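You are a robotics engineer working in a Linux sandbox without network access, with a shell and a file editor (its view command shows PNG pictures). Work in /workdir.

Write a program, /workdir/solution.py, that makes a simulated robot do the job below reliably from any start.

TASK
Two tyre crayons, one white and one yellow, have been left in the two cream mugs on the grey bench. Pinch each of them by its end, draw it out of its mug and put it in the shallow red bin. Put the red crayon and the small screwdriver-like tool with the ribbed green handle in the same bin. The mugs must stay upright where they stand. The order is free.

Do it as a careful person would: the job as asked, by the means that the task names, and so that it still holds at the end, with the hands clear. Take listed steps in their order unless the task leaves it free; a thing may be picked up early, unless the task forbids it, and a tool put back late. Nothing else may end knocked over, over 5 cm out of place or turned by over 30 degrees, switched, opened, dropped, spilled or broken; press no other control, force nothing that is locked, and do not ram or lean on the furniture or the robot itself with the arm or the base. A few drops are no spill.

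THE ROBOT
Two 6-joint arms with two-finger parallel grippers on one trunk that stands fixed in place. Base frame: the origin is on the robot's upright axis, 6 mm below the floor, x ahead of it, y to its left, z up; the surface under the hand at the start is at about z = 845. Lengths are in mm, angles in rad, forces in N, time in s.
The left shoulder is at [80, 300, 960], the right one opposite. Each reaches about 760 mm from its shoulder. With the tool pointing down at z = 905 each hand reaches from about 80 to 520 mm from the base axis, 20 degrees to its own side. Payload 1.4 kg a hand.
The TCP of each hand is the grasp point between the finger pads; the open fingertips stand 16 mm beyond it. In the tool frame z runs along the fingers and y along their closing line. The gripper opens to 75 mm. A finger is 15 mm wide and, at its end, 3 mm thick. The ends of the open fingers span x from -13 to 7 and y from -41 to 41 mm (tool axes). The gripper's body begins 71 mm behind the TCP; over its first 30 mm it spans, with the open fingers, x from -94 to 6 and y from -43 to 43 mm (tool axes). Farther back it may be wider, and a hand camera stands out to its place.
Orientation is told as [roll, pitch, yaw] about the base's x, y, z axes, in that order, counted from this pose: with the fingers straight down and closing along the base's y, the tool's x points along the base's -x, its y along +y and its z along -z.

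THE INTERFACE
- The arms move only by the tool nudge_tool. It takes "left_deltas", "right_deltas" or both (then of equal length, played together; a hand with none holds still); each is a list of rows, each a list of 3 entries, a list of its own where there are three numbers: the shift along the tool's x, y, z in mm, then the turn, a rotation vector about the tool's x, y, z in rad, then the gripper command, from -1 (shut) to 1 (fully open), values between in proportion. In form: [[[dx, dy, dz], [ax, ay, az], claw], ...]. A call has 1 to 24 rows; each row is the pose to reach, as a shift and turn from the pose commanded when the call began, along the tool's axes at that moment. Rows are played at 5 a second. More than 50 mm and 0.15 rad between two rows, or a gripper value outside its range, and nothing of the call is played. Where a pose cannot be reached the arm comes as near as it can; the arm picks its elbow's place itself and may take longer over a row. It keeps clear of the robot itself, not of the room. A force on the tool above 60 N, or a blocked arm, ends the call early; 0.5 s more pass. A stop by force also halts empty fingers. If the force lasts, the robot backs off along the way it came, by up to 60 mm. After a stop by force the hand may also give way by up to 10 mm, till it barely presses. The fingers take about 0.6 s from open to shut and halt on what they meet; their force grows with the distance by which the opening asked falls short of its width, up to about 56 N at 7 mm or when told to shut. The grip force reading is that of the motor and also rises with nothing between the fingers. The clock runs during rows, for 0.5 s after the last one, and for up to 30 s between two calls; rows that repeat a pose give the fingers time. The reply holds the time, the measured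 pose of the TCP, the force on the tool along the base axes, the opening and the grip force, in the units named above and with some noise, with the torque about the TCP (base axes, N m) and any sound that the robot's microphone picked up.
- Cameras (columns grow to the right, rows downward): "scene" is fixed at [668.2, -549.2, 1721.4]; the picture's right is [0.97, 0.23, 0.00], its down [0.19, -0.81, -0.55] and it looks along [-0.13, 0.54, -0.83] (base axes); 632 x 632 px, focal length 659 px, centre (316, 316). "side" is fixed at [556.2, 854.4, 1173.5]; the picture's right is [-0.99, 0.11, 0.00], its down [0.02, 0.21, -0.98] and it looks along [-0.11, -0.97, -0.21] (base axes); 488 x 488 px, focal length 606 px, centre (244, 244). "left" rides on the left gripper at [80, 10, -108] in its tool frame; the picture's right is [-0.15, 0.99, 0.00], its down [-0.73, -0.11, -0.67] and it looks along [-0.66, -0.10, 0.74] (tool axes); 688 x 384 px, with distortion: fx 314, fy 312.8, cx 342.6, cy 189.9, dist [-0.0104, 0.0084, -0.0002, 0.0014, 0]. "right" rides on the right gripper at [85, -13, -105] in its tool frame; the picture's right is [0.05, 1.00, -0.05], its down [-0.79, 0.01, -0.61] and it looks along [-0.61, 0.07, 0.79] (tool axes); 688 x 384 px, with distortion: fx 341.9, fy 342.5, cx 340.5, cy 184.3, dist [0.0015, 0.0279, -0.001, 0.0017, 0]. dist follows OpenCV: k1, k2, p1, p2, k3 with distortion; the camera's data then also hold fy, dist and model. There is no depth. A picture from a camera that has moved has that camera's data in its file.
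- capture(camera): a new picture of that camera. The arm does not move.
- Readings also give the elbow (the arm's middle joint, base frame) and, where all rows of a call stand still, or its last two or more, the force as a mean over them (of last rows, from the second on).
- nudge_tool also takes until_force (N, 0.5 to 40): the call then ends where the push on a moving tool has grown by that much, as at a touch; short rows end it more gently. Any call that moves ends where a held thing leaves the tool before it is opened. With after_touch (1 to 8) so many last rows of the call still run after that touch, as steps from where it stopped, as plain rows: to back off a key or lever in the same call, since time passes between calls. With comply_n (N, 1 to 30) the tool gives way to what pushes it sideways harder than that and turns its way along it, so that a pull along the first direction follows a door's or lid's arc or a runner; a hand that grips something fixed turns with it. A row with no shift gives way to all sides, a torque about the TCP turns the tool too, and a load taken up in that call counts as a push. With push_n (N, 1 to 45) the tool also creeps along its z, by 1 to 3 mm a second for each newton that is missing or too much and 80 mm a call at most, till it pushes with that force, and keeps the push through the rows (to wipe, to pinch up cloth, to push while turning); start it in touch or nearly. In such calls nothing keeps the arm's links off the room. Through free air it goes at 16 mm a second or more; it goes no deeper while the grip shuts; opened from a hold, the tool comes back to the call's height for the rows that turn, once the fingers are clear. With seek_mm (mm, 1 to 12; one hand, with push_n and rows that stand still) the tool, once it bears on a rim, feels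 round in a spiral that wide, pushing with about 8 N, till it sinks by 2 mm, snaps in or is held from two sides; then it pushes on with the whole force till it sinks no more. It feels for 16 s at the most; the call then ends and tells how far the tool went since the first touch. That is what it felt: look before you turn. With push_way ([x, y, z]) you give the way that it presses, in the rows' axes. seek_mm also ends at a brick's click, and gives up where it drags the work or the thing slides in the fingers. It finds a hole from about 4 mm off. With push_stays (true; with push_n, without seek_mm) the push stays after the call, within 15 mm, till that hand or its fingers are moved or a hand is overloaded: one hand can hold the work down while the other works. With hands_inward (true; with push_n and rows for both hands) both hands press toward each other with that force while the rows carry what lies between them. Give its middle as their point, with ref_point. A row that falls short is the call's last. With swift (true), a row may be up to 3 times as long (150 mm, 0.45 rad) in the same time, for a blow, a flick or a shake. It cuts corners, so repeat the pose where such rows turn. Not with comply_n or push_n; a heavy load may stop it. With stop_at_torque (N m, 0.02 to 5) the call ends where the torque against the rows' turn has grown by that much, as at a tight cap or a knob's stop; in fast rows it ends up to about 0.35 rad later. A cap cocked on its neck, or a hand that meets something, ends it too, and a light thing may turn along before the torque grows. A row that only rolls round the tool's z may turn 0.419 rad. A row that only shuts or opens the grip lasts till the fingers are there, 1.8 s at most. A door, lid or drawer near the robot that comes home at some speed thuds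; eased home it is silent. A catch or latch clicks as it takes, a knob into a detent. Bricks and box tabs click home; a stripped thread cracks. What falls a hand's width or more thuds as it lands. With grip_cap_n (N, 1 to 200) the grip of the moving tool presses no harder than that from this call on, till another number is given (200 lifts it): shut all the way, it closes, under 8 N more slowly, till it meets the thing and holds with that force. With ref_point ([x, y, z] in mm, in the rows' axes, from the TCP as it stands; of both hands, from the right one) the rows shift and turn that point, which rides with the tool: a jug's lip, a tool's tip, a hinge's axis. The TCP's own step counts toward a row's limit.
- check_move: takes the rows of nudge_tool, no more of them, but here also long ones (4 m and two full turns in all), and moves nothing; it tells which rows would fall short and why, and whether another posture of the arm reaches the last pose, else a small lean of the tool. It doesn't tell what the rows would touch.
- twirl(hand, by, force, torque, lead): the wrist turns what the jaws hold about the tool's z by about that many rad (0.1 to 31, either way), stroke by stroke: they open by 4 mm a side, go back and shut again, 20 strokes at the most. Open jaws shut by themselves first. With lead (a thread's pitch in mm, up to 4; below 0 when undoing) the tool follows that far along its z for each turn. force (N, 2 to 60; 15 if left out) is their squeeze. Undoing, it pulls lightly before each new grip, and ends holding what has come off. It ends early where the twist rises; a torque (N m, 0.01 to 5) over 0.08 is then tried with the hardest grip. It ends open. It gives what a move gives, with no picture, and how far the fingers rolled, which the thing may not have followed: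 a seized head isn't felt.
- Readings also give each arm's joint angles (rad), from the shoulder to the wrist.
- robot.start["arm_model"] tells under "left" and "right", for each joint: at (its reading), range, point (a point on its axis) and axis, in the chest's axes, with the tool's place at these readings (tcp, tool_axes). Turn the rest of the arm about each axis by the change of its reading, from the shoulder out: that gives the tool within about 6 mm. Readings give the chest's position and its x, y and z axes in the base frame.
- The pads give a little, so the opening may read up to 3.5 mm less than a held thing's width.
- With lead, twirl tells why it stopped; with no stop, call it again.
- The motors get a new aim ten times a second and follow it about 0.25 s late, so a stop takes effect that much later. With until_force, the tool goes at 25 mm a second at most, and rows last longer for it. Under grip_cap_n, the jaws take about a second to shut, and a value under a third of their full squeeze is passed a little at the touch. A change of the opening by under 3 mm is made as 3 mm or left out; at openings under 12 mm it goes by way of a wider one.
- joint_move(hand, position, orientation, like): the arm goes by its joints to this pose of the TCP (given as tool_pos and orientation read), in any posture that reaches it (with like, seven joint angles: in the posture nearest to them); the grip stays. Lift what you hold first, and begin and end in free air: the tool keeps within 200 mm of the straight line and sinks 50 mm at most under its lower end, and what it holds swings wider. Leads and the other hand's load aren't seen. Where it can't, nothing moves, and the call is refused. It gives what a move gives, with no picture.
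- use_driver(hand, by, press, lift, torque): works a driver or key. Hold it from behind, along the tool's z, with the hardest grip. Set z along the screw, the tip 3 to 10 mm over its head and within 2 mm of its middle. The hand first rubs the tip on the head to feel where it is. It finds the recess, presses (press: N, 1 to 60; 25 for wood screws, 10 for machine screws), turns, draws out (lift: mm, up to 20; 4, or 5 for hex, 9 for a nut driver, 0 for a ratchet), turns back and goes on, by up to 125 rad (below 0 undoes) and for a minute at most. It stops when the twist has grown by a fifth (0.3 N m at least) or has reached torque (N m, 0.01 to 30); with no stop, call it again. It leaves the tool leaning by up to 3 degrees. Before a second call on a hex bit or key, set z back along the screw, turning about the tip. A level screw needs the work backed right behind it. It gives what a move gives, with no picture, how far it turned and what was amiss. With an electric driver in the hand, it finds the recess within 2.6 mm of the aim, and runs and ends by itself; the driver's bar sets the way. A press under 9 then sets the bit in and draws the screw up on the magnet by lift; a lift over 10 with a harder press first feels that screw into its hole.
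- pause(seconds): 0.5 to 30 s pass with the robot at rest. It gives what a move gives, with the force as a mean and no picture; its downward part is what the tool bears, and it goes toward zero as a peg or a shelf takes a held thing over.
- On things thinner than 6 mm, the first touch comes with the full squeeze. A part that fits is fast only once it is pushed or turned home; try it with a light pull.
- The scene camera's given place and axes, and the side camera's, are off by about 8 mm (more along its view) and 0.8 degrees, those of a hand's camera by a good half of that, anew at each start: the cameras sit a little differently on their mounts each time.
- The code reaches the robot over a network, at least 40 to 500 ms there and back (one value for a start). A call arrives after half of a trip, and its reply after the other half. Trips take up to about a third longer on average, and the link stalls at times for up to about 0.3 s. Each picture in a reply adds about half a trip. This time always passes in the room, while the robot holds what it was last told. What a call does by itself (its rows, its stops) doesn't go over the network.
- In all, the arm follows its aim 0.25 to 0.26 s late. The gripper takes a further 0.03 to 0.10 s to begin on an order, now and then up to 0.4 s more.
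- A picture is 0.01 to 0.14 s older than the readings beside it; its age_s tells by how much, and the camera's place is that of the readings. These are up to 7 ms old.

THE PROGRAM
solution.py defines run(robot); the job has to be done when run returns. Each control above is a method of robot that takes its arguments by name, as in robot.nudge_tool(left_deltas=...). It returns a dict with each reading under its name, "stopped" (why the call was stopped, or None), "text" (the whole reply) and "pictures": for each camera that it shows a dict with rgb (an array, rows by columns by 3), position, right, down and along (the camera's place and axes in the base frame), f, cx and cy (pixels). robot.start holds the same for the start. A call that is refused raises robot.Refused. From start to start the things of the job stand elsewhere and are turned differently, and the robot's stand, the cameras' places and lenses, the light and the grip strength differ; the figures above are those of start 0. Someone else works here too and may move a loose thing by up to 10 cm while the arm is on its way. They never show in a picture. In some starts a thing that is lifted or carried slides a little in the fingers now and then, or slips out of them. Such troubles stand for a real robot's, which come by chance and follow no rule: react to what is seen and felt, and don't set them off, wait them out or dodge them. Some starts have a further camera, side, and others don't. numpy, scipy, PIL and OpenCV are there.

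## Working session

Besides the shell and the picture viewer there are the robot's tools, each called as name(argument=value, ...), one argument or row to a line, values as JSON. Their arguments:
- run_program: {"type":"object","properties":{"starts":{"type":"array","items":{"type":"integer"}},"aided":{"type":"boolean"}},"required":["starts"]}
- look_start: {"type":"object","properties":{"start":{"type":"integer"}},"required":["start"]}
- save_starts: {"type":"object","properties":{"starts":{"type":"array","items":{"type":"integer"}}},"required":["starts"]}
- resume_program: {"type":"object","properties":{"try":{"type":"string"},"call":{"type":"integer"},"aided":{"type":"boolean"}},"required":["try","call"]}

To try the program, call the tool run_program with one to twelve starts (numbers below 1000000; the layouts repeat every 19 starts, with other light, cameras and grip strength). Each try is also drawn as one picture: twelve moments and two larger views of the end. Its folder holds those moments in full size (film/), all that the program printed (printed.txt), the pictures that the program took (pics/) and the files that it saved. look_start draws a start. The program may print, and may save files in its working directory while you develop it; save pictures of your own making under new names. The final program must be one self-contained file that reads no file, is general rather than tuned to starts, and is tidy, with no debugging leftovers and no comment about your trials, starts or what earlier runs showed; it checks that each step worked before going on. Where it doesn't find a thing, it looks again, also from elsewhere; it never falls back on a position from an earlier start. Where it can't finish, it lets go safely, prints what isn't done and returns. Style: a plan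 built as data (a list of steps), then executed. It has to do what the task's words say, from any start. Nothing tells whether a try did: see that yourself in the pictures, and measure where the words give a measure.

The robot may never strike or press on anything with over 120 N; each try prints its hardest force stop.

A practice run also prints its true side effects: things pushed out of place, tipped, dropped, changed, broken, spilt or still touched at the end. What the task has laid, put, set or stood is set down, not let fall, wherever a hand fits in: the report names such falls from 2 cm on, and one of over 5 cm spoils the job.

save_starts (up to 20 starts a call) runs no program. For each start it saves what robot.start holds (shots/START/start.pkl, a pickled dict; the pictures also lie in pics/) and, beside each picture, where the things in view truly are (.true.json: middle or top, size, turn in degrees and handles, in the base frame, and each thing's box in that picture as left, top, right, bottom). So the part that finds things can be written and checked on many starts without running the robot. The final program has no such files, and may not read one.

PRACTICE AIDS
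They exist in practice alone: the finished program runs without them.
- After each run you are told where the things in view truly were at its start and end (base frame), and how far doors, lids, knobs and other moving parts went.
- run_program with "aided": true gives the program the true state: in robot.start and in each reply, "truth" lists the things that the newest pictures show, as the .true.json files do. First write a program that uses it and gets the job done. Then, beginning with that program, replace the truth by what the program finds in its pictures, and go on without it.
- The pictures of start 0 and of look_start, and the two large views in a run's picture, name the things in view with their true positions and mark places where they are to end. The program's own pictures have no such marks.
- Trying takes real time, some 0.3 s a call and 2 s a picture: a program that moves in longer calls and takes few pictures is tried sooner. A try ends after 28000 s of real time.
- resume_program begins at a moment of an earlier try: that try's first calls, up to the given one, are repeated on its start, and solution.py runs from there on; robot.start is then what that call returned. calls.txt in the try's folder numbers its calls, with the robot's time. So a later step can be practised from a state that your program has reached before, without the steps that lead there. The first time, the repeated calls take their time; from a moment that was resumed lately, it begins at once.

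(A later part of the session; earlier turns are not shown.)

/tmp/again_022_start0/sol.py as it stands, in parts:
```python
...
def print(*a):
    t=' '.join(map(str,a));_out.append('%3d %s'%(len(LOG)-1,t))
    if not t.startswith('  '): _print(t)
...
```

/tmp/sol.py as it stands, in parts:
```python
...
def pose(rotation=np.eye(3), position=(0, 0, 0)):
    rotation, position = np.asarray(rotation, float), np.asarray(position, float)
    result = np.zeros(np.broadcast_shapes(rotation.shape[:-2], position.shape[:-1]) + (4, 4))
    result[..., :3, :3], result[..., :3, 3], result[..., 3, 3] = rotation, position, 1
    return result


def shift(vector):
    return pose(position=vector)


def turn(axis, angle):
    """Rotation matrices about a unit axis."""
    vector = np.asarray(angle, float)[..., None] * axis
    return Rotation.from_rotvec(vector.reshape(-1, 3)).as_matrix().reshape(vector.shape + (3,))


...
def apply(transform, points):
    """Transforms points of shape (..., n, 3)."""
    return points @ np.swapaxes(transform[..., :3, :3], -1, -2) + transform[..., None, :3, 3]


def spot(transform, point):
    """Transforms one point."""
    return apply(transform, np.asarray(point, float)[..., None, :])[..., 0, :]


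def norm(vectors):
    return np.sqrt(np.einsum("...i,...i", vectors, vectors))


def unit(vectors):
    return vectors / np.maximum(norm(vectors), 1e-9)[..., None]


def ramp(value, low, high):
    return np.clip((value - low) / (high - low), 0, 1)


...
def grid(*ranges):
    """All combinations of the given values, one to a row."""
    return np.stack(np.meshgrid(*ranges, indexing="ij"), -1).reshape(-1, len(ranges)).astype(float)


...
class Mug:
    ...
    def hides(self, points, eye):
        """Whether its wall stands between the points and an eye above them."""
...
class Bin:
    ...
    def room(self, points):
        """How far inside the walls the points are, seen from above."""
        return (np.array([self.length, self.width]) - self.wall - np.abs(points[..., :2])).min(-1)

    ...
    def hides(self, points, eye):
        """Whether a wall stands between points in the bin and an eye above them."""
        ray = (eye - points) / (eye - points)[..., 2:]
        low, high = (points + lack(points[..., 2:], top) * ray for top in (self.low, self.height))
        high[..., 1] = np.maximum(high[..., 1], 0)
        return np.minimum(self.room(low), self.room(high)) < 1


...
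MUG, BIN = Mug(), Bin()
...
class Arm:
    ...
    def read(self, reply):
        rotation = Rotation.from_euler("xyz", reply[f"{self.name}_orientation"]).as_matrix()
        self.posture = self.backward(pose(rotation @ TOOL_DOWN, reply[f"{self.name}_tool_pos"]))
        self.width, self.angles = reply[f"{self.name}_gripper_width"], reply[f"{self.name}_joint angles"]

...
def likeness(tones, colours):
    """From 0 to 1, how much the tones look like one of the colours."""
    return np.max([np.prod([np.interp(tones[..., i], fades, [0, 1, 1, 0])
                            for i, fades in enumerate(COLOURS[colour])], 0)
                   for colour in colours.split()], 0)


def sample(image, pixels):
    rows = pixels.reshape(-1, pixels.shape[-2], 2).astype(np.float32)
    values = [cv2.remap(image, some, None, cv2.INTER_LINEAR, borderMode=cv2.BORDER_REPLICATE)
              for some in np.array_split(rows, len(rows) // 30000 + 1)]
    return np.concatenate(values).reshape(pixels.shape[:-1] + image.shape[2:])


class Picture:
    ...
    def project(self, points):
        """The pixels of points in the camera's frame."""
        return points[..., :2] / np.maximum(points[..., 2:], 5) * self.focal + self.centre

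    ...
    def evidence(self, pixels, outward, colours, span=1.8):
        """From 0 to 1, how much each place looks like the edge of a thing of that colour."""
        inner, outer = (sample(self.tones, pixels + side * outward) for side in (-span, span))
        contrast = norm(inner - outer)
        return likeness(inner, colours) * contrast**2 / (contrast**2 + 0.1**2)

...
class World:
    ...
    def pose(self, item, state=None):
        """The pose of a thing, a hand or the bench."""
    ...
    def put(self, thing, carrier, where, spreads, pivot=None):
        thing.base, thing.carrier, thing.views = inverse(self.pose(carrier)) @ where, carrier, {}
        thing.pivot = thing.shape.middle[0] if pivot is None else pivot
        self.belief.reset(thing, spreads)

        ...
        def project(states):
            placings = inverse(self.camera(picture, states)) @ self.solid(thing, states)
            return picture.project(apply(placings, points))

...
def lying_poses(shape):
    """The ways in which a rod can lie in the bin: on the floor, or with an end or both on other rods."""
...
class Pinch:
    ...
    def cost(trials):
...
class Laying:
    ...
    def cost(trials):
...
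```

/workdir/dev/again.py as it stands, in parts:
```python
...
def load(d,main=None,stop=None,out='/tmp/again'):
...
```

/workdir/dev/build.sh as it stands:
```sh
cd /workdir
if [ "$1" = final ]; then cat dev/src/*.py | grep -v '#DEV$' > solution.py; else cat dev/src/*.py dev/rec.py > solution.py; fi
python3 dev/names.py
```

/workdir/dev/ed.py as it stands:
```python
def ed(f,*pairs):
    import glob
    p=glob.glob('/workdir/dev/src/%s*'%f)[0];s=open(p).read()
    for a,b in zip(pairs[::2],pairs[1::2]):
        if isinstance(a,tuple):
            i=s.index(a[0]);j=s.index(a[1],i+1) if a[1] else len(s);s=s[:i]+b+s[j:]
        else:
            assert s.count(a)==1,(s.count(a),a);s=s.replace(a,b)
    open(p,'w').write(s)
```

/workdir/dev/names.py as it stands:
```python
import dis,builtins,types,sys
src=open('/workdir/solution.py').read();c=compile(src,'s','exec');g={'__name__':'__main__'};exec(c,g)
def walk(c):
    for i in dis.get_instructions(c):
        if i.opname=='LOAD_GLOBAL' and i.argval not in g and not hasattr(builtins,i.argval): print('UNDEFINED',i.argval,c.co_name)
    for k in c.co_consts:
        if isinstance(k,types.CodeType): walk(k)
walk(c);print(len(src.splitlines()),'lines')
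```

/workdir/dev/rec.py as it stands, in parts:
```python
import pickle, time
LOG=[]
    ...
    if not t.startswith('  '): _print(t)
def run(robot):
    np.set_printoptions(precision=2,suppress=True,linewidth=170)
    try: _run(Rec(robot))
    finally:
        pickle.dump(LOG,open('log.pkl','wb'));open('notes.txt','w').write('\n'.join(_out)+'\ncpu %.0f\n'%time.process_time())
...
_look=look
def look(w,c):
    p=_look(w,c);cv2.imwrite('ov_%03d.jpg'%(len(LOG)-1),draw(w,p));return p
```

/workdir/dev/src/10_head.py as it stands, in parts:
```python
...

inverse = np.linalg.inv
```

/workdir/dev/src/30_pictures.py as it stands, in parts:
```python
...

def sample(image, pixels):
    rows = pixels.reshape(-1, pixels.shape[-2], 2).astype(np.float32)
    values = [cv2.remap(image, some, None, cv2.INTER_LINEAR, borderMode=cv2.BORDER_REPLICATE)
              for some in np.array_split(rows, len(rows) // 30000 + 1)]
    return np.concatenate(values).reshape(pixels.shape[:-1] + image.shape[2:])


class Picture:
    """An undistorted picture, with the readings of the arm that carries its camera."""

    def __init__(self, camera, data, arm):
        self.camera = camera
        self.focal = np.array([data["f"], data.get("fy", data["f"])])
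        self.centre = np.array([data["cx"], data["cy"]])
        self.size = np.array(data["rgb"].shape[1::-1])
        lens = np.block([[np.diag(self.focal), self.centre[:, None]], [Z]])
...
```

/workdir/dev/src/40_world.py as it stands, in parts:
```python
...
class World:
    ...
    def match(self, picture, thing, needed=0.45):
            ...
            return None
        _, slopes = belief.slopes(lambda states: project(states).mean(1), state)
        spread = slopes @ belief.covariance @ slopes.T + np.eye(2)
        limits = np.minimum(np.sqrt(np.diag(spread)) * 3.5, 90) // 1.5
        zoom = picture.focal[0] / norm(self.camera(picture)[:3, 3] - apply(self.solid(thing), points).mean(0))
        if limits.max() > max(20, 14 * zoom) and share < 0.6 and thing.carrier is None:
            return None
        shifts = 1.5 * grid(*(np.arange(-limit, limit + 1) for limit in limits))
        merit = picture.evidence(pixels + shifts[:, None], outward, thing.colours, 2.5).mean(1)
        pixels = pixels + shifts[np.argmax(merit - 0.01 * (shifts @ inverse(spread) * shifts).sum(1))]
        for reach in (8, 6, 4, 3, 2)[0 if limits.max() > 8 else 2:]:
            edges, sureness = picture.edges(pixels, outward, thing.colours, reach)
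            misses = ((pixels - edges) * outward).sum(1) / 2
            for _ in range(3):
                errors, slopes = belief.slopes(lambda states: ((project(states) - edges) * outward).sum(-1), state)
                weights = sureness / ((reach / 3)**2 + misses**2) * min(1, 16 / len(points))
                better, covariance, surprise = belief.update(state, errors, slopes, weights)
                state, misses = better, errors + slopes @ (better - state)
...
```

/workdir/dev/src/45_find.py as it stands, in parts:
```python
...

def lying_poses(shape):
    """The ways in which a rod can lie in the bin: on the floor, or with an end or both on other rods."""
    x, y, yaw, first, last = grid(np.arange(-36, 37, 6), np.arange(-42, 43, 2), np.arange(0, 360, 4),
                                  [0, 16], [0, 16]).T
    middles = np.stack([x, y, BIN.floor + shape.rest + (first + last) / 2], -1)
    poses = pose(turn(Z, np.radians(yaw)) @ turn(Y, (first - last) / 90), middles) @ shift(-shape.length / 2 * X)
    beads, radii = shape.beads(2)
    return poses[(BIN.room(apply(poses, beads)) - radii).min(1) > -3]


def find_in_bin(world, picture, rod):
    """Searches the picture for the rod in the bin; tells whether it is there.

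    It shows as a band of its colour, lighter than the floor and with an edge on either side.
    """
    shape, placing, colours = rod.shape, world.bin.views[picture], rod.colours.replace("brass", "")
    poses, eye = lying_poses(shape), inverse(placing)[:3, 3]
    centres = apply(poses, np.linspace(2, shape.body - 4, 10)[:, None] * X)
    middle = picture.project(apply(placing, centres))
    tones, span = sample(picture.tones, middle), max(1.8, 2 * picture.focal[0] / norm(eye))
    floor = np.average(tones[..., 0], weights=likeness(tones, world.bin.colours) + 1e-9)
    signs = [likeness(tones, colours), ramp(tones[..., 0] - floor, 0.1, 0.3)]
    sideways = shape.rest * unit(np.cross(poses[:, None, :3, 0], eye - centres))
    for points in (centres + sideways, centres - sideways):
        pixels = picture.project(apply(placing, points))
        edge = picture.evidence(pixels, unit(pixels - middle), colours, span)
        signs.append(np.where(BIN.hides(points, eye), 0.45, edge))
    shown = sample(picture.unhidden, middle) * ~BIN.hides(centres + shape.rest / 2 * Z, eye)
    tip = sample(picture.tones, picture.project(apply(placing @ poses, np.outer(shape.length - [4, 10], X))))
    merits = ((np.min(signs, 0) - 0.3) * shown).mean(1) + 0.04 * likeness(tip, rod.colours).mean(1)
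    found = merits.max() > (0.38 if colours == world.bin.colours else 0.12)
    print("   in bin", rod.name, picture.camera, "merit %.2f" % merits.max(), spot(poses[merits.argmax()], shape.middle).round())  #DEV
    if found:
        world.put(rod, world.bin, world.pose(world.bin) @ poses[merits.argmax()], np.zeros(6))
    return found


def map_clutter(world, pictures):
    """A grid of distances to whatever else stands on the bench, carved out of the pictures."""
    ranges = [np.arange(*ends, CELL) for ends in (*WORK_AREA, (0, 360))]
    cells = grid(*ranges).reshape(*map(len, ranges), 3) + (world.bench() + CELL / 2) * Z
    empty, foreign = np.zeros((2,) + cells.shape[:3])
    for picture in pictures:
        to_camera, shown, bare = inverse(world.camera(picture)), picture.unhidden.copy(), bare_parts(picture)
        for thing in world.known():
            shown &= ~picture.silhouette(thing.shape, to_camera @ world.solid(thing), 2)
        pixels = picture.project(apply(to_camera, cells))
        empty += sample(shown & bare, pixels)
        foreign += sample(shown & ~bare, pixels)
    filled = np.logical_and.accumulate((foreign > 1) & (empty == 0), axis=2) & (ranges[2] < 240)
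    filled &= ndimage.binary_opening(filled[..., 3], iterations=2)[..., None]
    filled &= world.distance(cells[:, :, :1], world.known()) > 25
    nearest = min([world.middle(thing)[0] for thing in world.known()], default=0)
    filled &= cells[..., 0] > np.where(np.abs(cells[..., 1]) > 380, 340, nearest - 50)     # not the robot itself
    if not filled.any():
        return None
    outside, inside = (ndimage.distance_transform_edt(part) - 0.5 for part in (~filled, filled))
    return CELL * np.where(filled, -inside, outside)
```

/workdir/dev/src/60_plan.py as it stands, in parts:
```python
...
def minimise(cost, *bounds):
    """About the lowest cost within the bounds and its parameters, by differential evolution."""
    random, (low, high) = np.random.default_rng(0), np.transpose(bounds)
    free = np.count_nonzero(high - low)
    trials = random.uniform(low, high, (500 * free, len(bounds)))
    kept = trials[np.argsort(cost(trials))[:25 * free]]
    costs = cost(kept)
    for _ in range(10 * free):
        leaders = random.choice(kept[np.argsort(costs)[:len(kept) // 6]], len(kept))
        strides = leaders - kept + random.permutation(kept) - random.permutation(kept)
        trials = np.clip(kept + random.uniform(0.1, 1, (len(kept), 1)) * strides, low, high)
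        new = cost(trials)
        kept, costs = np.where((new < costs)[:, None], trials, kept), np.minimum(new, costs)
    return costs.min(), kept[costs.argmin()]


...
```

run_program(
  starts=[100,101,102,103,104,105,106,107,108,109,110,111],
  aided=true,
)

```text
start 100: the program ran to its end; ended at 347 s after 203 calls; force stops 0; side effects: none; picture: runs/024_start100/film.png
truly, at the start (base frame, mm): tyre crayon middle [401.0, 256.0, 839.0], turned 93.0 degrees; parts bin middle [416.0, 41.0, 854.0], turned 152.0 degrees; tyre crayon middle [551.0, 205.0, 895.0], turned 98.0 degrees; valve core driver middle [403.0, -195.0, 841.0], turned -161.0 degrees; tyre crayon middle [578.0, -123.0, 894.0], turned -5.0 degrees; mug middle [572.0, 209.0, 878.0], turned 42.0 degrees; mug middle [566.0, -141.0, 878.0], turned -79.0 degrees; funnel middle [457.0, -480.0, 893.0], turned 45.0 degrees; brake disc middle [583.0, 509.0, 853.0], turned -87.0 degrees; motor oil bottle middle [659.0, -464.0, 942.0], turned 147.0 degrees; shop rag middle [544.0, -681.0, 832.0], its own corners [[666.0, -733.0, 831.0], [666.0, -730.0, 833.0], [427.0, -734.0, 833.0], [426.0, -737.0, 831.0]], 51% lying open; oil filter middle [810.0, 329.0, 877.0], turned -123.0 degrees
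truly, at the end (base frame, mm): tyre crayon middle [429.0, 52.0, 841.0], turned -30.0 degrees; parts bin middle [416.0, 41.0, 854.0], turned 152.0 degrees; tyre crayon middle [433.0, 75.0, 841.0], turned -29.0 degrees; valve core driver middle [419.0, 36.0, 843.0], turned -29.0 degrees; tyre crayon middle [413.0, 14.0, 841.0], turned 147.0 degrees; mug middle [572.0, 209.0, 878.0], turned 42.0 degrees; mug middle [566.0, -141.0, 878.0], turned -79.0 degrees; funnel middle [457.0, -480.0, 893.0], turned 45.0 degrees; lid middle [659.0, -464.0, 1046.0], turned 147.0 degrees; brake disc middle [583.0, 509.0, 853.0], turned -87.0 degrees; motor oil bottle middle [659.0, -464.0, 942.0], turned 147.0 degrees

start 101: the program ran to its end; ended at 443 s after 287 calls; force stops 0; side effects: none; picture: runs/024_start101/film.png
truly, at the start (base frame, mm): tyre crayon middle [415.0, 347.0, 844.0], turned -134.0 degrees; parts bin middle [556.0, 89.0, 859.0], turned -149.0 degrees; tyre crayon middle [576.0, 288.0, 899.0], turned -33.0 degrees; valve core driver middle [474.0, -175.0, 846.0], turned 14.0 degrees; tyre crayon middle [697.0, -96.0, 899.0], turned 103.0 degrees; mug middle [577.0, 303.0, 883.0], turned 30.0 degrees; mug middle [723.0, -106.0, 883.0], turned 15.0 degrees; funnel middle [477.0, -407.0, 898.0], turned 150.0 degrees; brake disc middle [511.0, 572.0, 858.0], turned -70.0 degrees; motor oil bottle middle [693.0, -465.0, 947.0], turned 142.0 degrees; lid middle [693.0, -465.0, 1051.0], turned 142.0 degrees; shop rag middle [575.0, -655.0, 837.0], its own corners [[700.0, -701.0, 836.0], [699.0, -698.0, 838.0], [461.0, -715.0, 838.0], [460.0, -718.0, 836.0]], 51% lying open; oil can middle [787.0, -302.0, 928.0], turned -57.0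 degrees; oil filter middle [802.0, 342.0, 882.0], turned -94.0 degrees; oil filter middle [802.0, 239.0, 882.0], turned -102.0 degrees
truly, at the end (base frame, mm): tyre crayon middle [569.0, 86.0, 845.0], turned 53.0 degrees; parts bin middle [555.0, 88.0, 859.0], turned -148.0 degrees; tyre crayon middle [540.0, 80.0, 845.0], turned 51.0 degrees; valve core driver middle [542.0, 119.0, 848.0], turned 44.0 degrees; tyre crayon middle [590.0, 62.0, 845.0], turned -148.0 degrees; mug middle [578.0, 304.0, 883.0], turned 32.0 degrees; mug middle [723.0, -105.0, 883.0], turned 15.0 degrees; funnel middle [477.0, -407.0, 898.0], turned 150.0 degrees; brake disc middle [511.0, 572.0, 858.0], turned -70.0 degrees; lid middle [693.0, -465.0, 1051.0], turned 142.0 degrees
grasp: the red crayon has moved

start 102: the program ran to its end; ended at 446 s after 221 calls; force stops 0; side effects: none; picture: runs/024_start102/film.png
truly, at the start (base frame, mm): tyre crayon middle [415.0, 390.0, 854.0], turned 86.0 degrees; parts bin middle [459.0, 69.0, 870.0], turned -12.0 degrees; tyre crayon middle [422.0, 210.0, 910.0], turned -161.0 degrees; valve core driver middle [468.0, -196.0, 856.0], turned -12.0 degrees; tyre crayon middle [381.0, -110.0, 909.0], turned -27.0 degrees; mug middle [410.0, 227.0, 893.0], turned 162.0 degrees; mug middle [364.0, -123.0, 893.0], turned -95.0 degrees; funnel middle [521.0, -402.0, 908.0], turned 88.0 degrees; brake disc middle [538.0, 549.0, 868.0], turned -86.0 degrees; oil filter middle [609.0, 330.0, 892.0], turned -113.0 degrees; motor oil bottle middle [675.0, -458.0, 957.0], turned 141.0 degrees; oil filter middle [629.0, 170.0, 892.0], turned -94.0 degrees; oil filter middle [698.0, -110.0, 892.0], turned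 -91.0 degrees; oil can middle [773.0, -305.0, 938.0], turned -127.0 degrees; oil filter middle [630.0, -14.0, 892.0], turned -79.0 degrees; lid middle [675.0, -458.0, 1061.0], turned 141.0 degrees
truly, at the end (base frame, mm): tyre crayon middle [456.0, 86.0, 856.0], turned -14.0 degrees; parts bin middle [460.0, 72.0, 870.0], turned -12.0 degrees; tyre crayon middle [448.0, 41.0, 856.0], turned -3.0 degrees; valve core driver middle [454.0, 62.0, 859.0], turned -13.0 degrees; tyre crayon middle [457.0, 113.0, 856.0], turned -6.0 degrees; mug middle [410.0, 227.0, 893.0], turned 162.0 degrees; mug middle [364.0, -123.0, 893.0], turned -95.0 degrees; funnel middle [521.0, -402.0, 908.0], turned 88.0 degrees; oil filter middle [609.0, 330.0, 892.0], turned -113.0 degrees; oil filter middle [629.0, 170.0, 892.0], turned -94.0 degrees; brake disc middle [538.0, 549.0, 868.0], turned -86.0 degrees; lid middle [675.0, -458.0, 1061.0], turned 141.0 degrees; motor oil bottle middle [675.0, -458.0, 957.0], turned 141.0 degrees
grasp: the red crayon has moved

start 103: the program ran to its end; ended at 407 s after 195 calls; force stops 0; side effects: none; picture: runs/024_start103/film.png
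truly, at the start (base frame, mm): tyre crayon middle [474.0, 255.0, 840.0], turned -128.0 degrees; parts bin middle [571.0, -26.0, 856.0], turned -48.0 degrees; tyre crayon middle [627.0, 206.0, 891.0], turned -51.0 degrees; valve core driver middle [513.0, -356.0, 843.0], turned -36.0 degrees; tyre crayon middle [680.0, -189.0, 895.0], turned 111.0 degrees; mug middle [639.0, 215.0, 879.0], turned 23.0 degrees; mug middle [697.0, -190.0, 879.0], turned 45.0 degrees; brake disc middle [562.0, 517.0, 855.0], turned -101.0 degrees; funnel middle [570.0, -535.0, 894.0], turned 89.0 degrees; oil filter middle [803.0, 300.0, 878.0], turned -136.0 degrees
truly, at the end (base frame, mm): tyre crayon middle [559.0, -16.0, 851.0], turned -77.0 degrees; parts bin middle [571.0, -27.0, 856.0], turned -49.0 degrees; tyre crayon middle [592.0, -41.0, 842.0], turned 92.0 degrees; valve core driver middle [546.0, -42.0, 845.0], turned -61.0 degrees; tyre crayon middle [572.0, -16.0, 842.0], turned -86.0 degrees; mug middle [639.0, 216.0, 879.0], turned 23.0 degrees; mug middle [696.0, -190.0, 879.0], turned 45.0 degrees; brake disc middle [562.0, 517.0, 855.0], turned -101.0 degrees; funnel middle [570.0, -535.0, 894.0], turned 89.0 degrees

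start 104: the program ran to its end; ended at 330 s after 204 calls; force stops 0; side effects: none; picture: runs/024_start104/film.png
truly, at the start (base frame, mm): tyre crayon middle [365.0, 442.0, 844.0], turned 72.0 degrees; parts bin middle [450.0, 96.0, 860.0], turned 44.0 degrees; tyre crayon middle [452.0, 327.0, 900.0], turned 143.0 degrees; valve core driver middle [460.0, -185.0, 846.0], turned -74.0 degrees; tyre crayon middle [358.0, -87.0, 899.0], turned -32.0 degrees; mug middle [468.0, 341.0, 883.0], turned 74.0 degrees; mug middle [333.0, -98.0, 883.0], turned -120.0 degrees; funnel middle [427.0, -474.0, 898.0], turned 88.0 degrees; oil filter middle [677.0, -151.0, 882.0], turned -46.0 degrees; oil filter middle [618.0, 300.0, 882.0], turned -39.0 degrees; motor oil bottle middle [616.0, -542.0, 947.0], turned 57.0 degrees; oil filter middle [618.0, -48.0, 882.0], turned -112.0 degrees; lid middle [616.0, -542.0, 1051.0], turned 57.0 degrees; shop rag middle [422.0, -668.0, 837.0], its own corners [[537.0, -735.0, 836.0], [537.0, -732.0, 838.0], [299.0, -707.0, 838.0], [298.0, -709.0, 836.0]], 51% lying open; oil filter middle [664.0, 207.0, 882.0], turned -79.0 degrees; brake disc middle [632.0, 532.0, 858.0], turned -118.0 degrees
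truly, at the end (base frame, mm): tyre crayon middle [468.0, 91.0, 845.0], turned 42.0 degrees; parts bin middle [450.0, 96.0, 860.0], turned 44.0 degrees; tyre crayon middle [480.0, 77.0, 845.0], turned -139.0 degrees; valve core driver middle [441.0, 99.0, 848.0], turned 35.0 degrees; tyre crayon middle [427.0, 113.0, 845.0], turned 33.0 degrees; mug middle [468.0, 341.0, 883.0], turned 74.0 degrees; mug middle [333.0, -98.0, 883.0], turned -120.0 degrees; funnel middle [427.0, -474.0, 898.0], turned 88.0 degrees; oil filter middle [618.0, 300.0, 882.0], turned -39.0 degrees; lid middle [616.0, -542.0, 1051.0], turned 57.0 degrees; motor oil bottle middle [616.0, -542.0, 947.0], turned 57.0 degrees; oil filter middle [664.0, 207.0, 882.0], turned -79.0 degrees

start 105: the program ran to its end; ended at 377 s after 265 calls; force stops 0; side effects: none; picture: runs/024_start105/film.png
truly, at the start (base frame, mm): tyre crayon middle [307.0, 481.0, 843.0], turned -111.0 degrees; parts bin middle [364.0, 163.0, 859.0], turned -48.0 degrees; tyre crayon middle [462.0, 421.0, 898.0], turned 161.0 degrees; valve core driver middle [366.0, -134.0, 845.0], turned -52.0 degrees; tyre crayon middle [574.0, 67.0, 898.0], turned -19.0 degrees; mug middle [478.0, 394.0, 882.0], turned -79.0 degrees; mug middle [551.0, 49.0, 882.0], turned -108.0 degrees; funnel middle [512.0, -412.0, 897.0], turned 144.0 degrees; brake disc middle [489.0, 702.0, 857.0], turned -28.0 degrees; motor oil bottle middle [662.0, -437.0, 946.0], turned 47.0 degrees; shop rag middle [536.0, -582.0, 836.0], its own corners [[663.0, -622.0, 835.0], [662.0, -620.0, 837.0], [425.0, -647.0, 837.0], [424.0, -649.0, 835.0]], 51% lying open; oil can middle [757.0, -303.0, 927.0], turned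 -68.0 degrees; oil filter middle [715.0, -82.0, 881.0], turned -137.0 degrees
truly, at the end (base frame, mm): tyre crayon middle [374.0, 169.0, 845.0], turned 135.0 degrees; parts bin middle [362.0, 167.0, 859.0], turned -46.0 degrees; tyre crayon middle [324.0, 147.0, 845.0], turned -48.0 degrees; valve core driver middle [350.0, 149.0, 847.0], turned -53.0 degrees; tyre crayon middle [372.0, 200.0, 845.0], turned -42.0 degrees; mug middle [478.0, 394.0, 882.0], turned -79.0 degrees; mug middle [551.0, 49.0, 882.0], turned -108.0 degrees; funnel middle [512.0, -412.0, 897.0], turned 144.0 degrees; oil filter middle [625.0, 296.0, 881.0], turned -81.0 degrees; lid middle [662.0, -437.0, 1050.0], turned 47.0 degrees; oil filter middle [633.0, 188.0, 881.0], turned -34.0 degrees; motor oil bottle middle [662.0, -437.0, 946.0], turned 47.0 degrees; shop rag middle [536.0, -582.0, 836.0], its own corners [[663.0, -622.0, 835.0], [662.0, -620.0, 837.0], [425.0, -647.0, 837.0], [424.0, -649.0, 835.0]], 51% lying open; oil filter middle [656.0, 453.0, 881.0], turned -101.0 degrees

start 106: the program ran to its end; ended at 328 s after 192 calls; force stops 0; side effects: none; picture: runs/024_start106/film.png
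truly, at the start (base frame, mm): tyre crayon middle [534.0, 339.0, 840.0], turned -163.0 degrees; parts bin middle [437.0, -8.0, 856.0], turned -175.0 degrees; tyre crayon middle [502.0, 205.0, 896.0], turned -142.0 degrees; valve core driver middle [409.0, -327.0, 843.0], turned 60.0 degrees; tyre crayon middle [474.0, -151.0, 895.0], turned -47.0 degrees; mug middle [491.0, 221.0, 879.0], turned 148.0 degrees; mug middle [458.0, -156.0, 879.0], turned -112.0 degrees; funnel middle [401.0, -481.0, 894.0], turned 83.0 degrees; brake disc middle [613.0, 537.0, 855.0], turned -35.0 degrees; oil filter middle [696.0, -209.0, 878.0], turned -56.0 degrees; oil filter middle [656.0, -67.0, 878.0], turned -38.0 degrees; motor oil bottle middle [656.0, -562.0, 943.0], turned 68.0 degrees; lid middle [656.0, -562.0, 1047.0], turned 68.0 degrees; oil can middle [750.0, -473.0, 925.0], turned -74.0 degrees; shop rag middle [445.0, -721.0, 833.0], its own corners [[563.0, -783.0, 833.0], [563.0, -780.0, 834.0], [324.0, -766.0, 834.0], [323.0, -768.0, 833.0]], 51% lying open; oil filter middle [649.0, 253.0, 878.0], turned -45.0 degrees
truly, at the end (base frame, mm): tyre crayon middle [446.0, -23.0, 860.0], turned -141.0 degrees; parts bin middle [437.0, -8.0, 856.0], turned -175.0 degrees; tyre crayon middle [412.0, -7.0, 842.0], turned 44.0 degrees; valve core driver middle [399.0, -1.0, 860.0], turned -55.0 degrees; tyre crayon middle [454.0, -12.0, 842.0], turned 32.0 degrees; mug middle [491.0, 221.0, 879.0], turned 148.0 degrees; mug middle [458.0, -157.0, 879.0], turned -112.0 degrees; funnel middle [401.0, -481.0, 894.0], turned 83.0 degrees; oil filter middle [649.0, 253.0, 878.0], turned -45.0 degrees

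start 107: the program ran to its end; ended at 725 s after 360 calls; force stops 0; side effects: none; picture: runs/024_start107/film.png
truly, at the start (base frame, mm): tyre crayon middle [486.0, 258.0, 855.0], turned 136.0 degrees; parts bin middle [635.0, -70.0, 870.0], turned 149.0 degrees; tyre crayon middle [659.0, 194.0, 907.0], turned -166.0 degrees; valve core driver middle [406.0, -235.0, 858.0], turned -104.0 degrees; tyre crayon middle [666.0, -247.0, 906.0], turned -89.0 degrees; mug middle [667.0, 180.0, 894.0], turned -80.0 degrees; mug middle [653.0, -250.0, 894.0], turned -153.0 degrees; funnel middle [537.0, -562.0, 909.0], turned 99.0 degrees; brake disc middle [684.0, 470.0, 870.0], turned -57.0 degrees; oil filter middle [789.0, -318.0, 893.0], turned -111.0 degrees; oil filter middle [776.0, 157.0, 893.0], turned -117.0 degrees
truly, at the end (base frame, mm): tyre crayon middle [633.0, -50.0, 863.0], turned 165.0 degrees; parts bin middle [631.0, -69.0, 870.0], turned 148.0 degrees; tyre crayon middle [652.0, -87.0, 857.0], turned -163.0 degrees; valve core driver middle [628.0, -72.0, 860.0], turned 6.0 degrees; tyre crayon middle [638.0, -35.0, 857.0], turned -22.0 degrees; mug middle [668.0, 180.0, 894.0], turned -80.0 degrees; mug middle [656.0, -251.0, 894.0], turned -153.0 degrees; funnel middle [537.0, -562.0, 909.0], turned 99.0 degrees
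grasp: the green tool has moved

start 108: the program did not end by itself; ended at 311 s after 179 calls; force stops 0; side effects: core driver is still touched; picture: runs/024_start108/film.png
truly, at the start (base frame, mm): tyre crayon middle [596.0, 317.0, 855.0], turned 79.0 degrees; parts bin middle [599.0, -30.0, 870.0], turned 104.0 degrees; tyre crayon middle [466.0, 220.0, 911.0], turned -60.0 degrees; valve core driver middle [459.0, -260.0, 857.0], turned -63.0 degrees; tyre crayon middle [462.0, -43.0, 910.0], turned -122.0 degrees; mug middle [452.0, 209.0, 894.0], turned -124.0 degrees; mug middle [454.0, -31.0, 894.0], turned 178.0 degrees; funnel middle [439.0, -454.0, 909.0], turned 72.0 degrees; motor oil bottle middle [677.0, -453.0, 958.0], turned 127.0 degrees; lid middle [677.0, -453.0, 1062.0], turned 127.0 degrees; brake disc middle [587.0, 548.0, 869.0], turned -106.0 degrees; shop rag middle [508.0, -672.0, 848.0], its own corners [[629.0, -727.0, 847.0], [628.0, -724.0, 849.0], [390.0, -722.0, 849.0], [388.0, -725.0, 847.0]], 51% lying open; oil filter middle [769.0, -187.0, 893.0], turned -69.0 degrees; oil can middle [804.0, -401.0, 939.0], turned -81.0 degrees
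truly, at the end (base frame, mm): tyre crayon middle [596.0, 317.0, 855.0], turned 79.0 degrees; parts bin middle [598.0, -29.0, 870.0], turned 104.0 degrees; tyre crayon middle [621.0, -41.0, 857.0], turned 77.0 degrees; valve core driver middle [624.0, -24.0, 899.0], turned 94.0 degrees; tyre crayon middle [607.0, -16.0, 857.0], turned -100.0 degrees; mug middle [452.0, 209.0, 894.0], turned -124.0 degrees; mug middle [454.0, -31.0, 894.0], turned 178.0 degrees; oil filter middle [769.0, -187.0, 893.0], turned -69.0 degrees; oil filter middle [834.0, -9.0, 893.0], turned -113.0 degrees; oil filter middle [813.0, 103.0, 893.0], turned -134.0 degrees; oil filter middle [743.0, 186.0, 893.0], turned -139.0 degrees; oil filter middle [788.0, 304.0, 893.0], turned -141.0 degrees; motor oil bottle middle [677.0, -453.0, 958.0], turned 127.0 degrees; oil can middle [804.0, -401.0, 939.0], turned -81.0 degrees; brake disc middle [587.0, 548.0, 869.0], turned -106.0 degrees; lid middle [677.0, -453.0, 1062.0], turned 127.0 degrees
lay: the red bin is not to be seen where it was

start 109: the program ran to its end; ended at 451 s after 273 calls; force stops 0; side effects: none; picture: runs/024_start109/film.png
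truly, at the start (base frame, mm): tyre crayon middle [596.0, 336.0, 857.0], turned 102.0 degrees; parts bin middle [591.0, -17.0, 873.0], turned 128.0 degrees; tyre crayon middle [565.0, 162.0, 912.0], turned -30.0 degrees; valve core driver middle [438.0, -251.0, 860.0], turned 169.0 degrees; tyre crayon middle [679.0, -230.0, 912.0], turned -117.0 degrees; mug middle [559.0, 190.0, 896.0], turned 82.0 degrees; mug middle [668.0, -220.0, 896.0], turned -174.0 degrees; funnel middle [544.0, -534.0, 911.0], turned 58.0 degrees; motor oil bottle middle [704.0, -507.0, 960.0], turned 143.0 degrees; brake disc middle [638.0, 596.0, 872.0], turned -49.0 degrees; lid middle [704.0, -507.0, 1064.0], turned 143.0 degrees; oil filter middle [831.0, -216.0, 895.0], turned -100.0 degrees
truly, at the end (base frame, mm): tyre crayon middle [614.0, 6.0, 871.0], turned -47.0 degrees; parts bin middle [592.0, -17.0, 873.0], turned 128.0 degrees; tyre crayon middle [602.0, -40.0, 859.0], turned 87.0 degrees; valve core driver middle [579.0, -23.0, 866.0], turned -62.0 degrees; tyre crayon middle [629.0, 4.0, 859.0], turned 128.0 degrees; mug middle [559.0, 190.0, 896.0], turned 82.0 degrees; mug middle [668.0, -221.0, 896.0], turned -174.0 degrees; funnel middle [544.0, -534.0, 911.0], turned 58.0 degrees

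start 110: the program ran to its end; ended at 418 s after 258 calls; force stops 0; side effects: none; picture: runs/024_start110/film.png
truly, at the start (base frame, mm): tyre crayon middle [433.0, 325.0, 843.0], turned 132.0 degrees; parts bin middle [445.0, 4.0, 859.0], turned 172.0 degrees; tyre crayon middle [465.0, 192.0, 899.0], turned 34.0 degrees; valve core driver middle [454.0, -327.0, 846.0], turned -144.0 degrees; tyre crayon middle [613.0, -142.0, 898.0], turned 0.0 degrees; mug middle [471.0, 170.0, 882.0], turned -35.0 degrees; mug middle [606.0, -155.0, 882.0], turned -60.0 degrees; funnel middle [380.0, -460.0, 897.0], turned 58.0 degrees; oil can middle [696.0, -404.0, 928.0], turned -142.0 degrees; brake disc middle [636.0, 441.0, 858.0], turned -59.0 degrees; oil filter middle [785.0, -258.0, 881.0], turned -119.0 degrees; oil filter middle [771.0, -137.0, 881.0], turned -104.0 degrees; motor oil bottle middle [618.0, -645.0, 946.0], turned 99.0 degrees; shop rag middle [404.0, -739.0, 836.0], its own corners [[518.0, -808.0, 836.0], [518.0, -806.0, 837.0], [280.0, -777.0, 837.0], [279.0, -779.0, 836.0]], 51% lying open; lid middle [618.0, -645.0, 1050.0], turned 99.0 degrees
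truly, at the end (base frame, mm): tyre crayon middle [455.0, 8.0, 845.0], turned 167.0 degrees; parts bin middle [448.0, 7.0, 859.0], turned 172.0 degrees; tyre crayon middle [443.0, 29.0, 845.0], turned -10.0 degrees; valve core driver middle [442.0, -30.0, 848.0], turned -18.0 degrees; tyre crayon middle [458.0, -13.0, 845.0], turned 164.0 degrees; mug middle [471.0, 170.0, 882.0], turned -35.0 degrees; mug middle [606.0, -155.0, 882.0], turned -60.0 degrees; funnel middle [380.0, -460.0, 897.0], turned 58.0 degrees; brake disc middle [636.0, 441.0, 858.0], turned -59.0 degrees; oil can middle [696.0, -404.0, 928.0], turned -142.0 degrees
grasp: the fingers did not close on the red crayon
grasp: the red crayon has moved

start 111: the program ran to its end; ended at 512 s after 290 calls; force stops 0; side effects: none; picture: runs/024_start111/film.png
truly, at the start (base frame, mm): tyre crayon middle [544.0, 360.0, 838.0], turned 6.0 degrees; parts bin middle [442.0, 81.0, 854.0], turned -119.0 degrees; tyre crayon middle [519.0, 248.0, 889.0], turned 78.0 degrees; valve core driver middle [515.0, -230.0, 841.0], turned -118.0 degrees; tyre crayon middle [383.0, -167.0, 889.0], turned 16.0 degrees; mug middle [503.0, 247.0, 877.0], turned 168.0 degrees; mug middle [390.0, -181.0, 877.0], turned -51.0 degrees; funnel middle [484.0, -376.0, 892.0], turned 79.0 degrees; motor oil bottle middle [586.0, -525.0, 941.0], turned 36.0 degrees; oil filter middle [694.0, -186.0, 876.0], turned -100.0 degrees; lid middle [586.0, -525.0, 1045.0], turned 36.0 degrees; shop rag middle [484.0, -645.0, 831.0], its own corners [[603.0, -707.0, 831.0], [602.0, -704.0, 833.0], [364.0, -690.0, 833.0], [362.0, -692.0, 831.0]], 51% lying open; brake disc middle [656.0, 648.0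, 853.0], turned -105.0 degrees
truly, at the end (base frame, mm): tyre crayon middle [425.0, 98.0, 840.0], turned 64.0 degrees; parts bin middle [438.0, 83.0, 854.0], turned -119.0 degrees; tyre crayon middle [407.0, 109.0, 840.0], turned -119.0 degrees; valve core driver middle [447.0, 76.0, 843.0], turned -113.0 degrees; tyre crayon middle [467.0, 64.0, 840.0], turned 67.0 degrees; mug middle [503.0, 247.0, 877.0], turned 168.0 degrees; mug middle [390.0, -181.0, 877.0], turned -51.0 degrees; funnel middle [484.0, -376.0, 892.0], turned 79.0 degrees; lid middle [586.0, -525.0, 1045.0], turned 36.0 degrees; motor oil bottle middle [586.0, -525.0, 941.0], turned 36.0 degrees
grasp: the green tool has moved
```

```bash
cd /workdir && tail -30 runs/024_start108/printed.txt; tail -20 runs/024_start108/notes.txt; tail -5 runs/024_start108/calls.txt | cut -c1-200; ls runs/024_start108 | grep -v ov_; ls runs/024_start108 | tail -8
```

```text
lay: the red bin is not to be seen where it was
175 304.4 s nudge_tool
176 307.6 s nudge_tool
177 307.8 s capture
178 310.8 s nudge_tool
179 311.0 s capture
calls.txt
film
film.png
pics
printed.txt
solution.py
ov_165.jpg
ov_167.jpg
ov_169.jpg
ov_171.jpg
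ov_177.jpg
pics
printed.txt
solution.pytail: cannot open 'runs/024_start108/notes.txt' for reading: No such file or directory
```

```bash
cd /workdir && python3 - <<'E'
s=open('dev/rec.py').read()
s=s.replace("import pickle, time","import pickle, time, resource, faulthandler\n_fh=open('fault.txt','w');faulthandler.enable(_fh)")
s=s.replace("    p=_look(w,c);cv2","    faulthandler.dump_traceback_later(25,repeat=True,file=_fh);p=_look(w,c);faulthandler.cancel_dump_traceback_later();_fh.write('%d rss %d cpu %.0f\\n'%(len(LOG)-1,resource.getrusage(0).ru_maxrss//1024,time.process_time()));_fh.flush();cv2")
s=s.replace("def run(robot):\n","def run(robot):\n    _fh.write(str([(k,resource.getrlimit(getattr(resource,k))) for k in ('RLIMIT_AS','RLIMIT_CPU','RLIMIT_DATA','RLIMIT_FSIZE')])+'\\n')\n")
open('dev/rec.py','w').write(s)
E
sh dev/build.sh; free -m; cat /sys/fs/cgroup/memory.max 2>/dev/null; ls -la --time-style=full-iso runs/024_start108/ | tail -6; grep -h cpu runs/024*/notes.txt | tr '\n' ' '; df -h /workdir /tmp | tail -2; du -sh runs
```

```text
1728 lines
               total        used        free      shared  buff/cache   available
Mem:            3984         404        3214          13         604        3580
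Swap:              0           0           0
-rw-r--r--  1 agent agent   46511 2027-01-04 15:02:13.260695004 +0000 ov_169.jpg
-rw-r--r--  1 agent agent   43899 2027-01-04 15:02:16.881880420 +0000 ov_171.jpg
-rw-r--r--  1 agent agent   62093 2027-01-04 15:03:03.907151983 +0000 ov_177.jpg
drwxr-xr-x  2 agent agent    4096 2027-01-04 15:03:09.523950153 +0000 pics
-rw-r--r--  1 agent agent      48 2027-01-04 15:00:54.146938826 +0000 printed.txt
-rw-r--r--  1 agent agent   88313 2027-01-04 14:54:17.026243861 +0000 solution.py
cpu 49 cpu 74 cpu 56 cpu 72 cpu 50 cpu 51 cpu 52 cpu 105 cpu 79 cpu 57 cpu 125 /dev/vda        252G   22G   61G  26% /
/dev/vda        252G   22G   61G  26% /
7.6G	runs
```

run_program(
  starts=[108],
  aided=true,
)

```text
start 108: the program ran to its end; ended at 401 s after 229 calls; force stops 0; side effects: none; picture: runs/025_start108/film.png
truly, at the start (base frame, mm): tyre crayon middle [596.0, 317.0, 855.0], turned 79.0 degrees; parts bin middle [599.0, -30.0, 870.0], turned 104.0 degrees; tyre crayon middle [466.0, 220.0, 911.0], turned -60.0 degrees; valve core driver middle [459.0, -260.0, 857.0], turned -63.0 degrees; tyre crayon middle [462.0, -43.0, 910.0], turned -122.0 degrees; mug middle [452.0, 209.0, 894.0], turned -124.0 degrees; mug middle [454.0, -31.0, 894.0], turned 178.0 degrees; funnel middle [439.0, -454.0, 909.0], turned 72.0 degrees; motor oil bottle middle [677.0, -453.0, 958.0], turned 127.0 degrees; lid middle [677.0, -453.0, 1062.0], turned 127.0 degrees; brake disc middle [587.0, 548.0, 869.0], turned -106.0 degrees; shop rag middle [508.0, -672.0, 848.0], its own corners [[629.0, -727.0, 847.0], [628.0, -724.0, 849.0], [390.0, -722.0, 849.0], [388.0, -725.0, 847.0]], 51% lying open; oil filter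 middle [769.0, -187.0, 893.0], turned -69.0 degrees; oil can middle [804.0, -401.0, 939.0], turned -81.0 degrees
truly, at the end (base frame, mm): tyre crayon middle [625.0, -25.0, 858.0], turned 94.0 degrees; parts bin middle [605.0, -33.0, 870.0], turned 103.0 degrees; tyre crayon middle [606.0, -47.0, 857.0], turned 89.0 degrees; valve core driver middle [643.0, -34.0, 859.0], turned 96.0 degrees; tyre crayon middle [589.0, -26.0, 857.0], turned -91.0 degrees; mug middle [452.0, 209.0, 894.0], turned -124.0 degrees; mug middle [454.0, -31.0, 894.0], turned 178.0 degrees; funnel middle [439.0, -454.0, 909.0], turned 72.0 degrees; lid middle [677.0, -453.0, 1062.0], turned 127.0 degrees; motor oil bottle middle [677.0, -453.0, 958.0], turned 127.0 degrees; brake disc middle [587.0, 548.0, 869.0], turned -106.0 degrees
```

View /workdir/runs/024_start108/film.png

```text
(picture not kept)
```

```bash
cd /workdir && awk 'NR==1 || $3!=p {print} {p=$3}' runs/025_start108/fault.txt | tr '\n' ';'; dmesg 2>/dev/null | tail -5; ls -la --time-style=full-iso runs/024_start10*/ov_021.jpg runs/024_start11*/ov_021.jpg runs/024*/notes.txt | awk '{print $7,$9}' | sort | cut -c1-8,19-
```

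```text
[('RLIMIT_AS', (-1, -1)), ('RLIMIT_CPU', (-1, -1)), ('RLIMIT_DATA', (-1, -1)), ('RLIMIT_FSIZE', (-1, -1))];21 rss 131 cpu 1;23 rss 243 cpu 3;46 rss 266 cpu 9;50 rss 286 cpu 10;59 rss 289 cpu 14;73 rss 371 cpu 16;152 rss 405 cpu 34;170 rss 533 cpu 41;173 rss 549 cpu 42;14:54:45 runs/024_start101/ov_021.jpg
14:54:46 runs/024_start111/ov_021.jpg
14:54:54 runs/024_start104/ov_021.jpg
14:54:56 runs/024_start108/ov_021.jpg
14:55:55 runs/024_start110/ov_021.jpg
14:56:15 runs/024_start100/ov_021.jpg
14:56:18 runs/024_start102/ov_021.jpg
14:56:22 runs/024_start103/ov_021.jpg
14:57:14 runs/024_start105/ov_021.jpg
14:57:17 runs/024_start109/ov_021.jpg
14:57:24 runs/024_start106/ov_021.jpg
14:57:31 runs/024_start107/ov_021.jpg
15:03:38 runs/024_start104/notes.txt
15:04:56 runs/024_start100/notes.txt
15:05:26 runs/024_start106/notes.txt
15:06:10 runs/024_start110/notes.txt
15:06:18 runs/024_start103/notes.txt
15:06:21 runs/024_start101/notes.txt
15:06:45 runs/024_start105/notes.txt
15:07:08 runs/024_start102/notes.txt
15:08:49 runs/024_start111/notes.txt
15:09:00 runs/024_start109/notes.txt
15:15:04 runs/024_start107/notes.txt
```

```bash
cd /workdir/dev; cat > mem.py <<'E'
"""mem.py RUN: peak memory and time by function in a replay"""
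from again import *
import tracemalloc,time,collections,resource
g=load(sys.argv[1]);g['_print']=lambda *a:None;g['look']=g['_look']
peak=collections.defaultdict(float);T=collections.defaultdict(float);depth=[0];base=[0]
tracemalloc.start()
def wrap(o,name):
    f=o[name] if isinstance(o,dict) else getattr(o,name)
    def h(*a,**k):
        if depth[0]: return f(*a,**k)
        depth[0]+=1;tracemalloc.reset_peak();c=tracemalloc.get_traced_memory()[0];t=time.process_time();base[0]=max(base[0],c)
        try: return f(*a,**k)
        finally: depth[0]-=1;peak[name]=max(peak[name],(tracemalloc.get_traced_memory()[1]-c)/1e6);T[name]+=time.process_time()-t
    if isinstance(o,dict): o[name]=h
    else: setattr(o,name,h)
for n in 'candidates check_ends tube_merits find_in_bin map_clutter minimise way_across'.split(): wrap(g,n)
wrap(g['World'],'match');wrap(g['Picture'],'__init__')
try: g['run'](g['P'])
except (KeyboardInterrupt,IndexError): pass
print(g['P'].i,'held',base[0]//1e6,{k:(round(v),round(T[k],1)) for k,v in peak.items()})
E
python3 mem.py 025_start108 & python3 mem.py 024_start111; wait
```

```text
229 held 146.0 {'way_across': (8, 0.7), '__init__': (22, 1.3), 'match': (224, 23.9), 'candidates': (6, 6.1), 'check_ends': (2, 10.7), 'tube_merits': (28, 2.1), 'map_clutter': (37, 0.3), 'minimise': (73, 44.1), 'find_in_bin': (116, 5.9)}Traceback (most recent call last):
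  File "/workdir/dev/mem.py", line 4, in <module>
    g=load(sys.argv[1]);g['_print']=lambda *a:None;g['look']=g['_look']
  File "/workdir/dev/again.py", line 26, in load
    shutil.rmtree(out,ignore_errors=True);os.makedirs(out);os.chdir(out);open('sol.py','w').write(src)
                                          ~~~~~~~~~~~^^^^^
  File "<frozen os>", line 228, in makedirs
FileExistsError: [Errno 17] File exists: '/tmp/again'
```

```bash
cd /workdir/dev; python3 - <<'E'
from ed import ed
ed('10','''inverse = np.linalg.inv
''','''def in_batches(function, rows, size=500):
    """Applies a function to a long stack piece by piece, to save memory."""
    return np.concatenate([function(rows[first:first + size]) for first in range(0, len(rows), size)])


inverse = np.linalg.inv
''')
ed('30',('def sample(image','class Picture'),'''def sample(image, pixels):
    values = in_batches(lambda rows: cv2.remap(image, rows, None, cv2.INTER_LINEAR, None, cv2.BORDER_REPLICATE),
                        pixels.reshape(-1, pixels.shape[-2], 2).astype(np.float32), 30000)
    return values.reshape(pixels.shape[:-1] + image.shape[2:])


''')
ed('40','''        merit = picture.evidence(pixels + shifts[:, None], outward, thing.colours, 2.5).mean(1)
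''','''        merit = in_batches(lambda some: picture.evidence(pixels + some, outward, thing.colours, 2.5).mean(1),
                           shifts[:, None])
''')
ed('60','np.argsort(cost(trials))[:25','np.argsort(in_batches(cost, trials))[:25')
ed('45',('def lying_poses','def map_clutter'),'''def lying_poses(shape):
    """The ways in which a rod can lie in the bin: on the floor, or with an end or both on other rods."""
    beads, radii = shape.beads(2)

    def fitting(ways):
        x, y, yaw, first, last = ways.T
        middles = np.stack([x, y, BIN.floor + shape.rest + (first + last) / 2], -1)
        poses = pose(turn(Z, yaw) @ turn(Y, (first - last) / 90), middles) @ shift(-shape.length / 2 * X)
        return poses[(BIN.room(apply(poses, beads)) - radii).min(1) > -3]

    yaws, heights = np.radians(np.arange(0, 360, 4)), [0, 16]
    return in_batches(fitting, grid(np.arange(-36, 37, 6), np.arange(-42, 43, 2), yaws, heights, heights), 5000)


def find_in_bin(world, picture, rod):
    """Searches the picture for the rod in the bin; tells whether it is there.

    It shows as a band of its colour, lighter than the floor and with an edge on either side.
    """
    shape, placing, colours = rod.shape, world.bin.views[picture], rod.colours.replace("brass", "")
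    eye, axis = inverse(placing)[:3, 3], np.linspace(2, shape.body - 4, 10)[:, None] * X
    span = max(1.8, 2 * picture.focal[0] / norm(eye))

    def tones_at(points):
        return sample(picture.tones, picture.project(apply(placing, points)))

    def judge(poses):
        centres, tips = apply(poses, axis), apply(poses, np.outer(shape.length - [4, 10], X))
        middle, tones = picture.project(apply(placing, centres)), tones_at(centres)
        signs = [likeness(tones, colours), ramp(tones[..., 0] - floor, 0.1, 0.3)]
        sideways = shape.rest * unit(np.cross(poses[:, None, :3, 0], eye - centres))
        for points in (centres + sideways, centres - sideways):
            pixels = picture.project(apply(placing, points))
            edge = picture.evidence(pixels, unit(pixels - middle), colours, span)
            signs.append(np.where(BIN.hides(points, eye), 0.45, edge))
        shown = sample(picture.unhidden, middle) * ~BIN.hides(centres + shape.rest / 2 * Z, eye)
        return ((np.min(signs, 0) - 0.3) * shown).mean(1) + 0.04 * likeness(tones_at(tips), rod.colours).mean(1)

    places = lying_poses(shape)
    inside = tones_at(apply(places[::7], axis))
    floor = np.average(inside[..., 0], weights=likeness(inside, world.bin.colours) + 1e-9)
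    merits = in_batches(judge, places, 5000)
    found = merits.max() > (0.38 if colours == world.bin.colours else 0.12)
    print("   in bin", rod.name, picture.camera, "merit %.2f" % merits.max(), spot(places[merits.argmax()], shape.middle).round())  #DEV
    if found:
        world.put(rod, world.bin, world.pose(world.bin) @ places[merits.argmax()], np.zeros(6))
    return found


''')
E
sed -i "s#g=load(sys.argv\[1\]);#g=load(sys.argv[1],out='/tmp/again_'+sys.argv[1]);#" mem.py
python3 mem.py 025_start108 & python3 mem.py 024_start111; wait; grep -h "in bin" /tmp/again_025_start108/notes.txt | head -5;  grep -h "in bin" ../runs/025_start108/notes.txt | head -5
```

```text
229 held 146.0 {'way_across': (8, 0.7), '__init__': (22, 1.3), 'match': (8, 22.9), 'candidates': (6, 5.7), 'check_ends': (2, 10.3), 'tube_merits': (28, 1.9), 'map_clutter': (37, 0.3), 'minimise': (11, 45.2), 'find_in_bin': (21, 5.5)}
290 held 180.0 {'way_across': (8, 0.8), '__init__': (22, 1.7), 'match': (8, 29.3), 'candidates': (6, 4.7), 'check_ends': (1, 13.2), 'tube_merits': (28, 2.3), 'map_clutter': (37, 0.3), 'minimise': (11, 164.1), 'find_in_bin': (21, 3.5)}
 72    in bin white crayon scene merit 0.73 [-19. -14.  18.]
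151    in bin white crayon scene merit 0.73 [-19. -14.  18.]
151    in bin yellow crayon scene merit 0.71 [13.  1. 21.]
179    in bin yellow crayon scene merit 0.73 [13.  3. 21.]
179    in bin white crayon scene merit 0.73 [-13.  -5.  18.]
 72    in bin white crayon scene merit 0.73 [-19. -14.  18.]
151    in bin white crayon scene merit 0.73 [-19. -14.  18.]
151    in bin yellow crayon scene merit 0.71 [13.  1. 21.]
179    in bin yellow crayon scene merit 0.73 [13.  3. 21.]
179    in bin white crayon scene merit 0.73 [-13.  -5.  18.]
```

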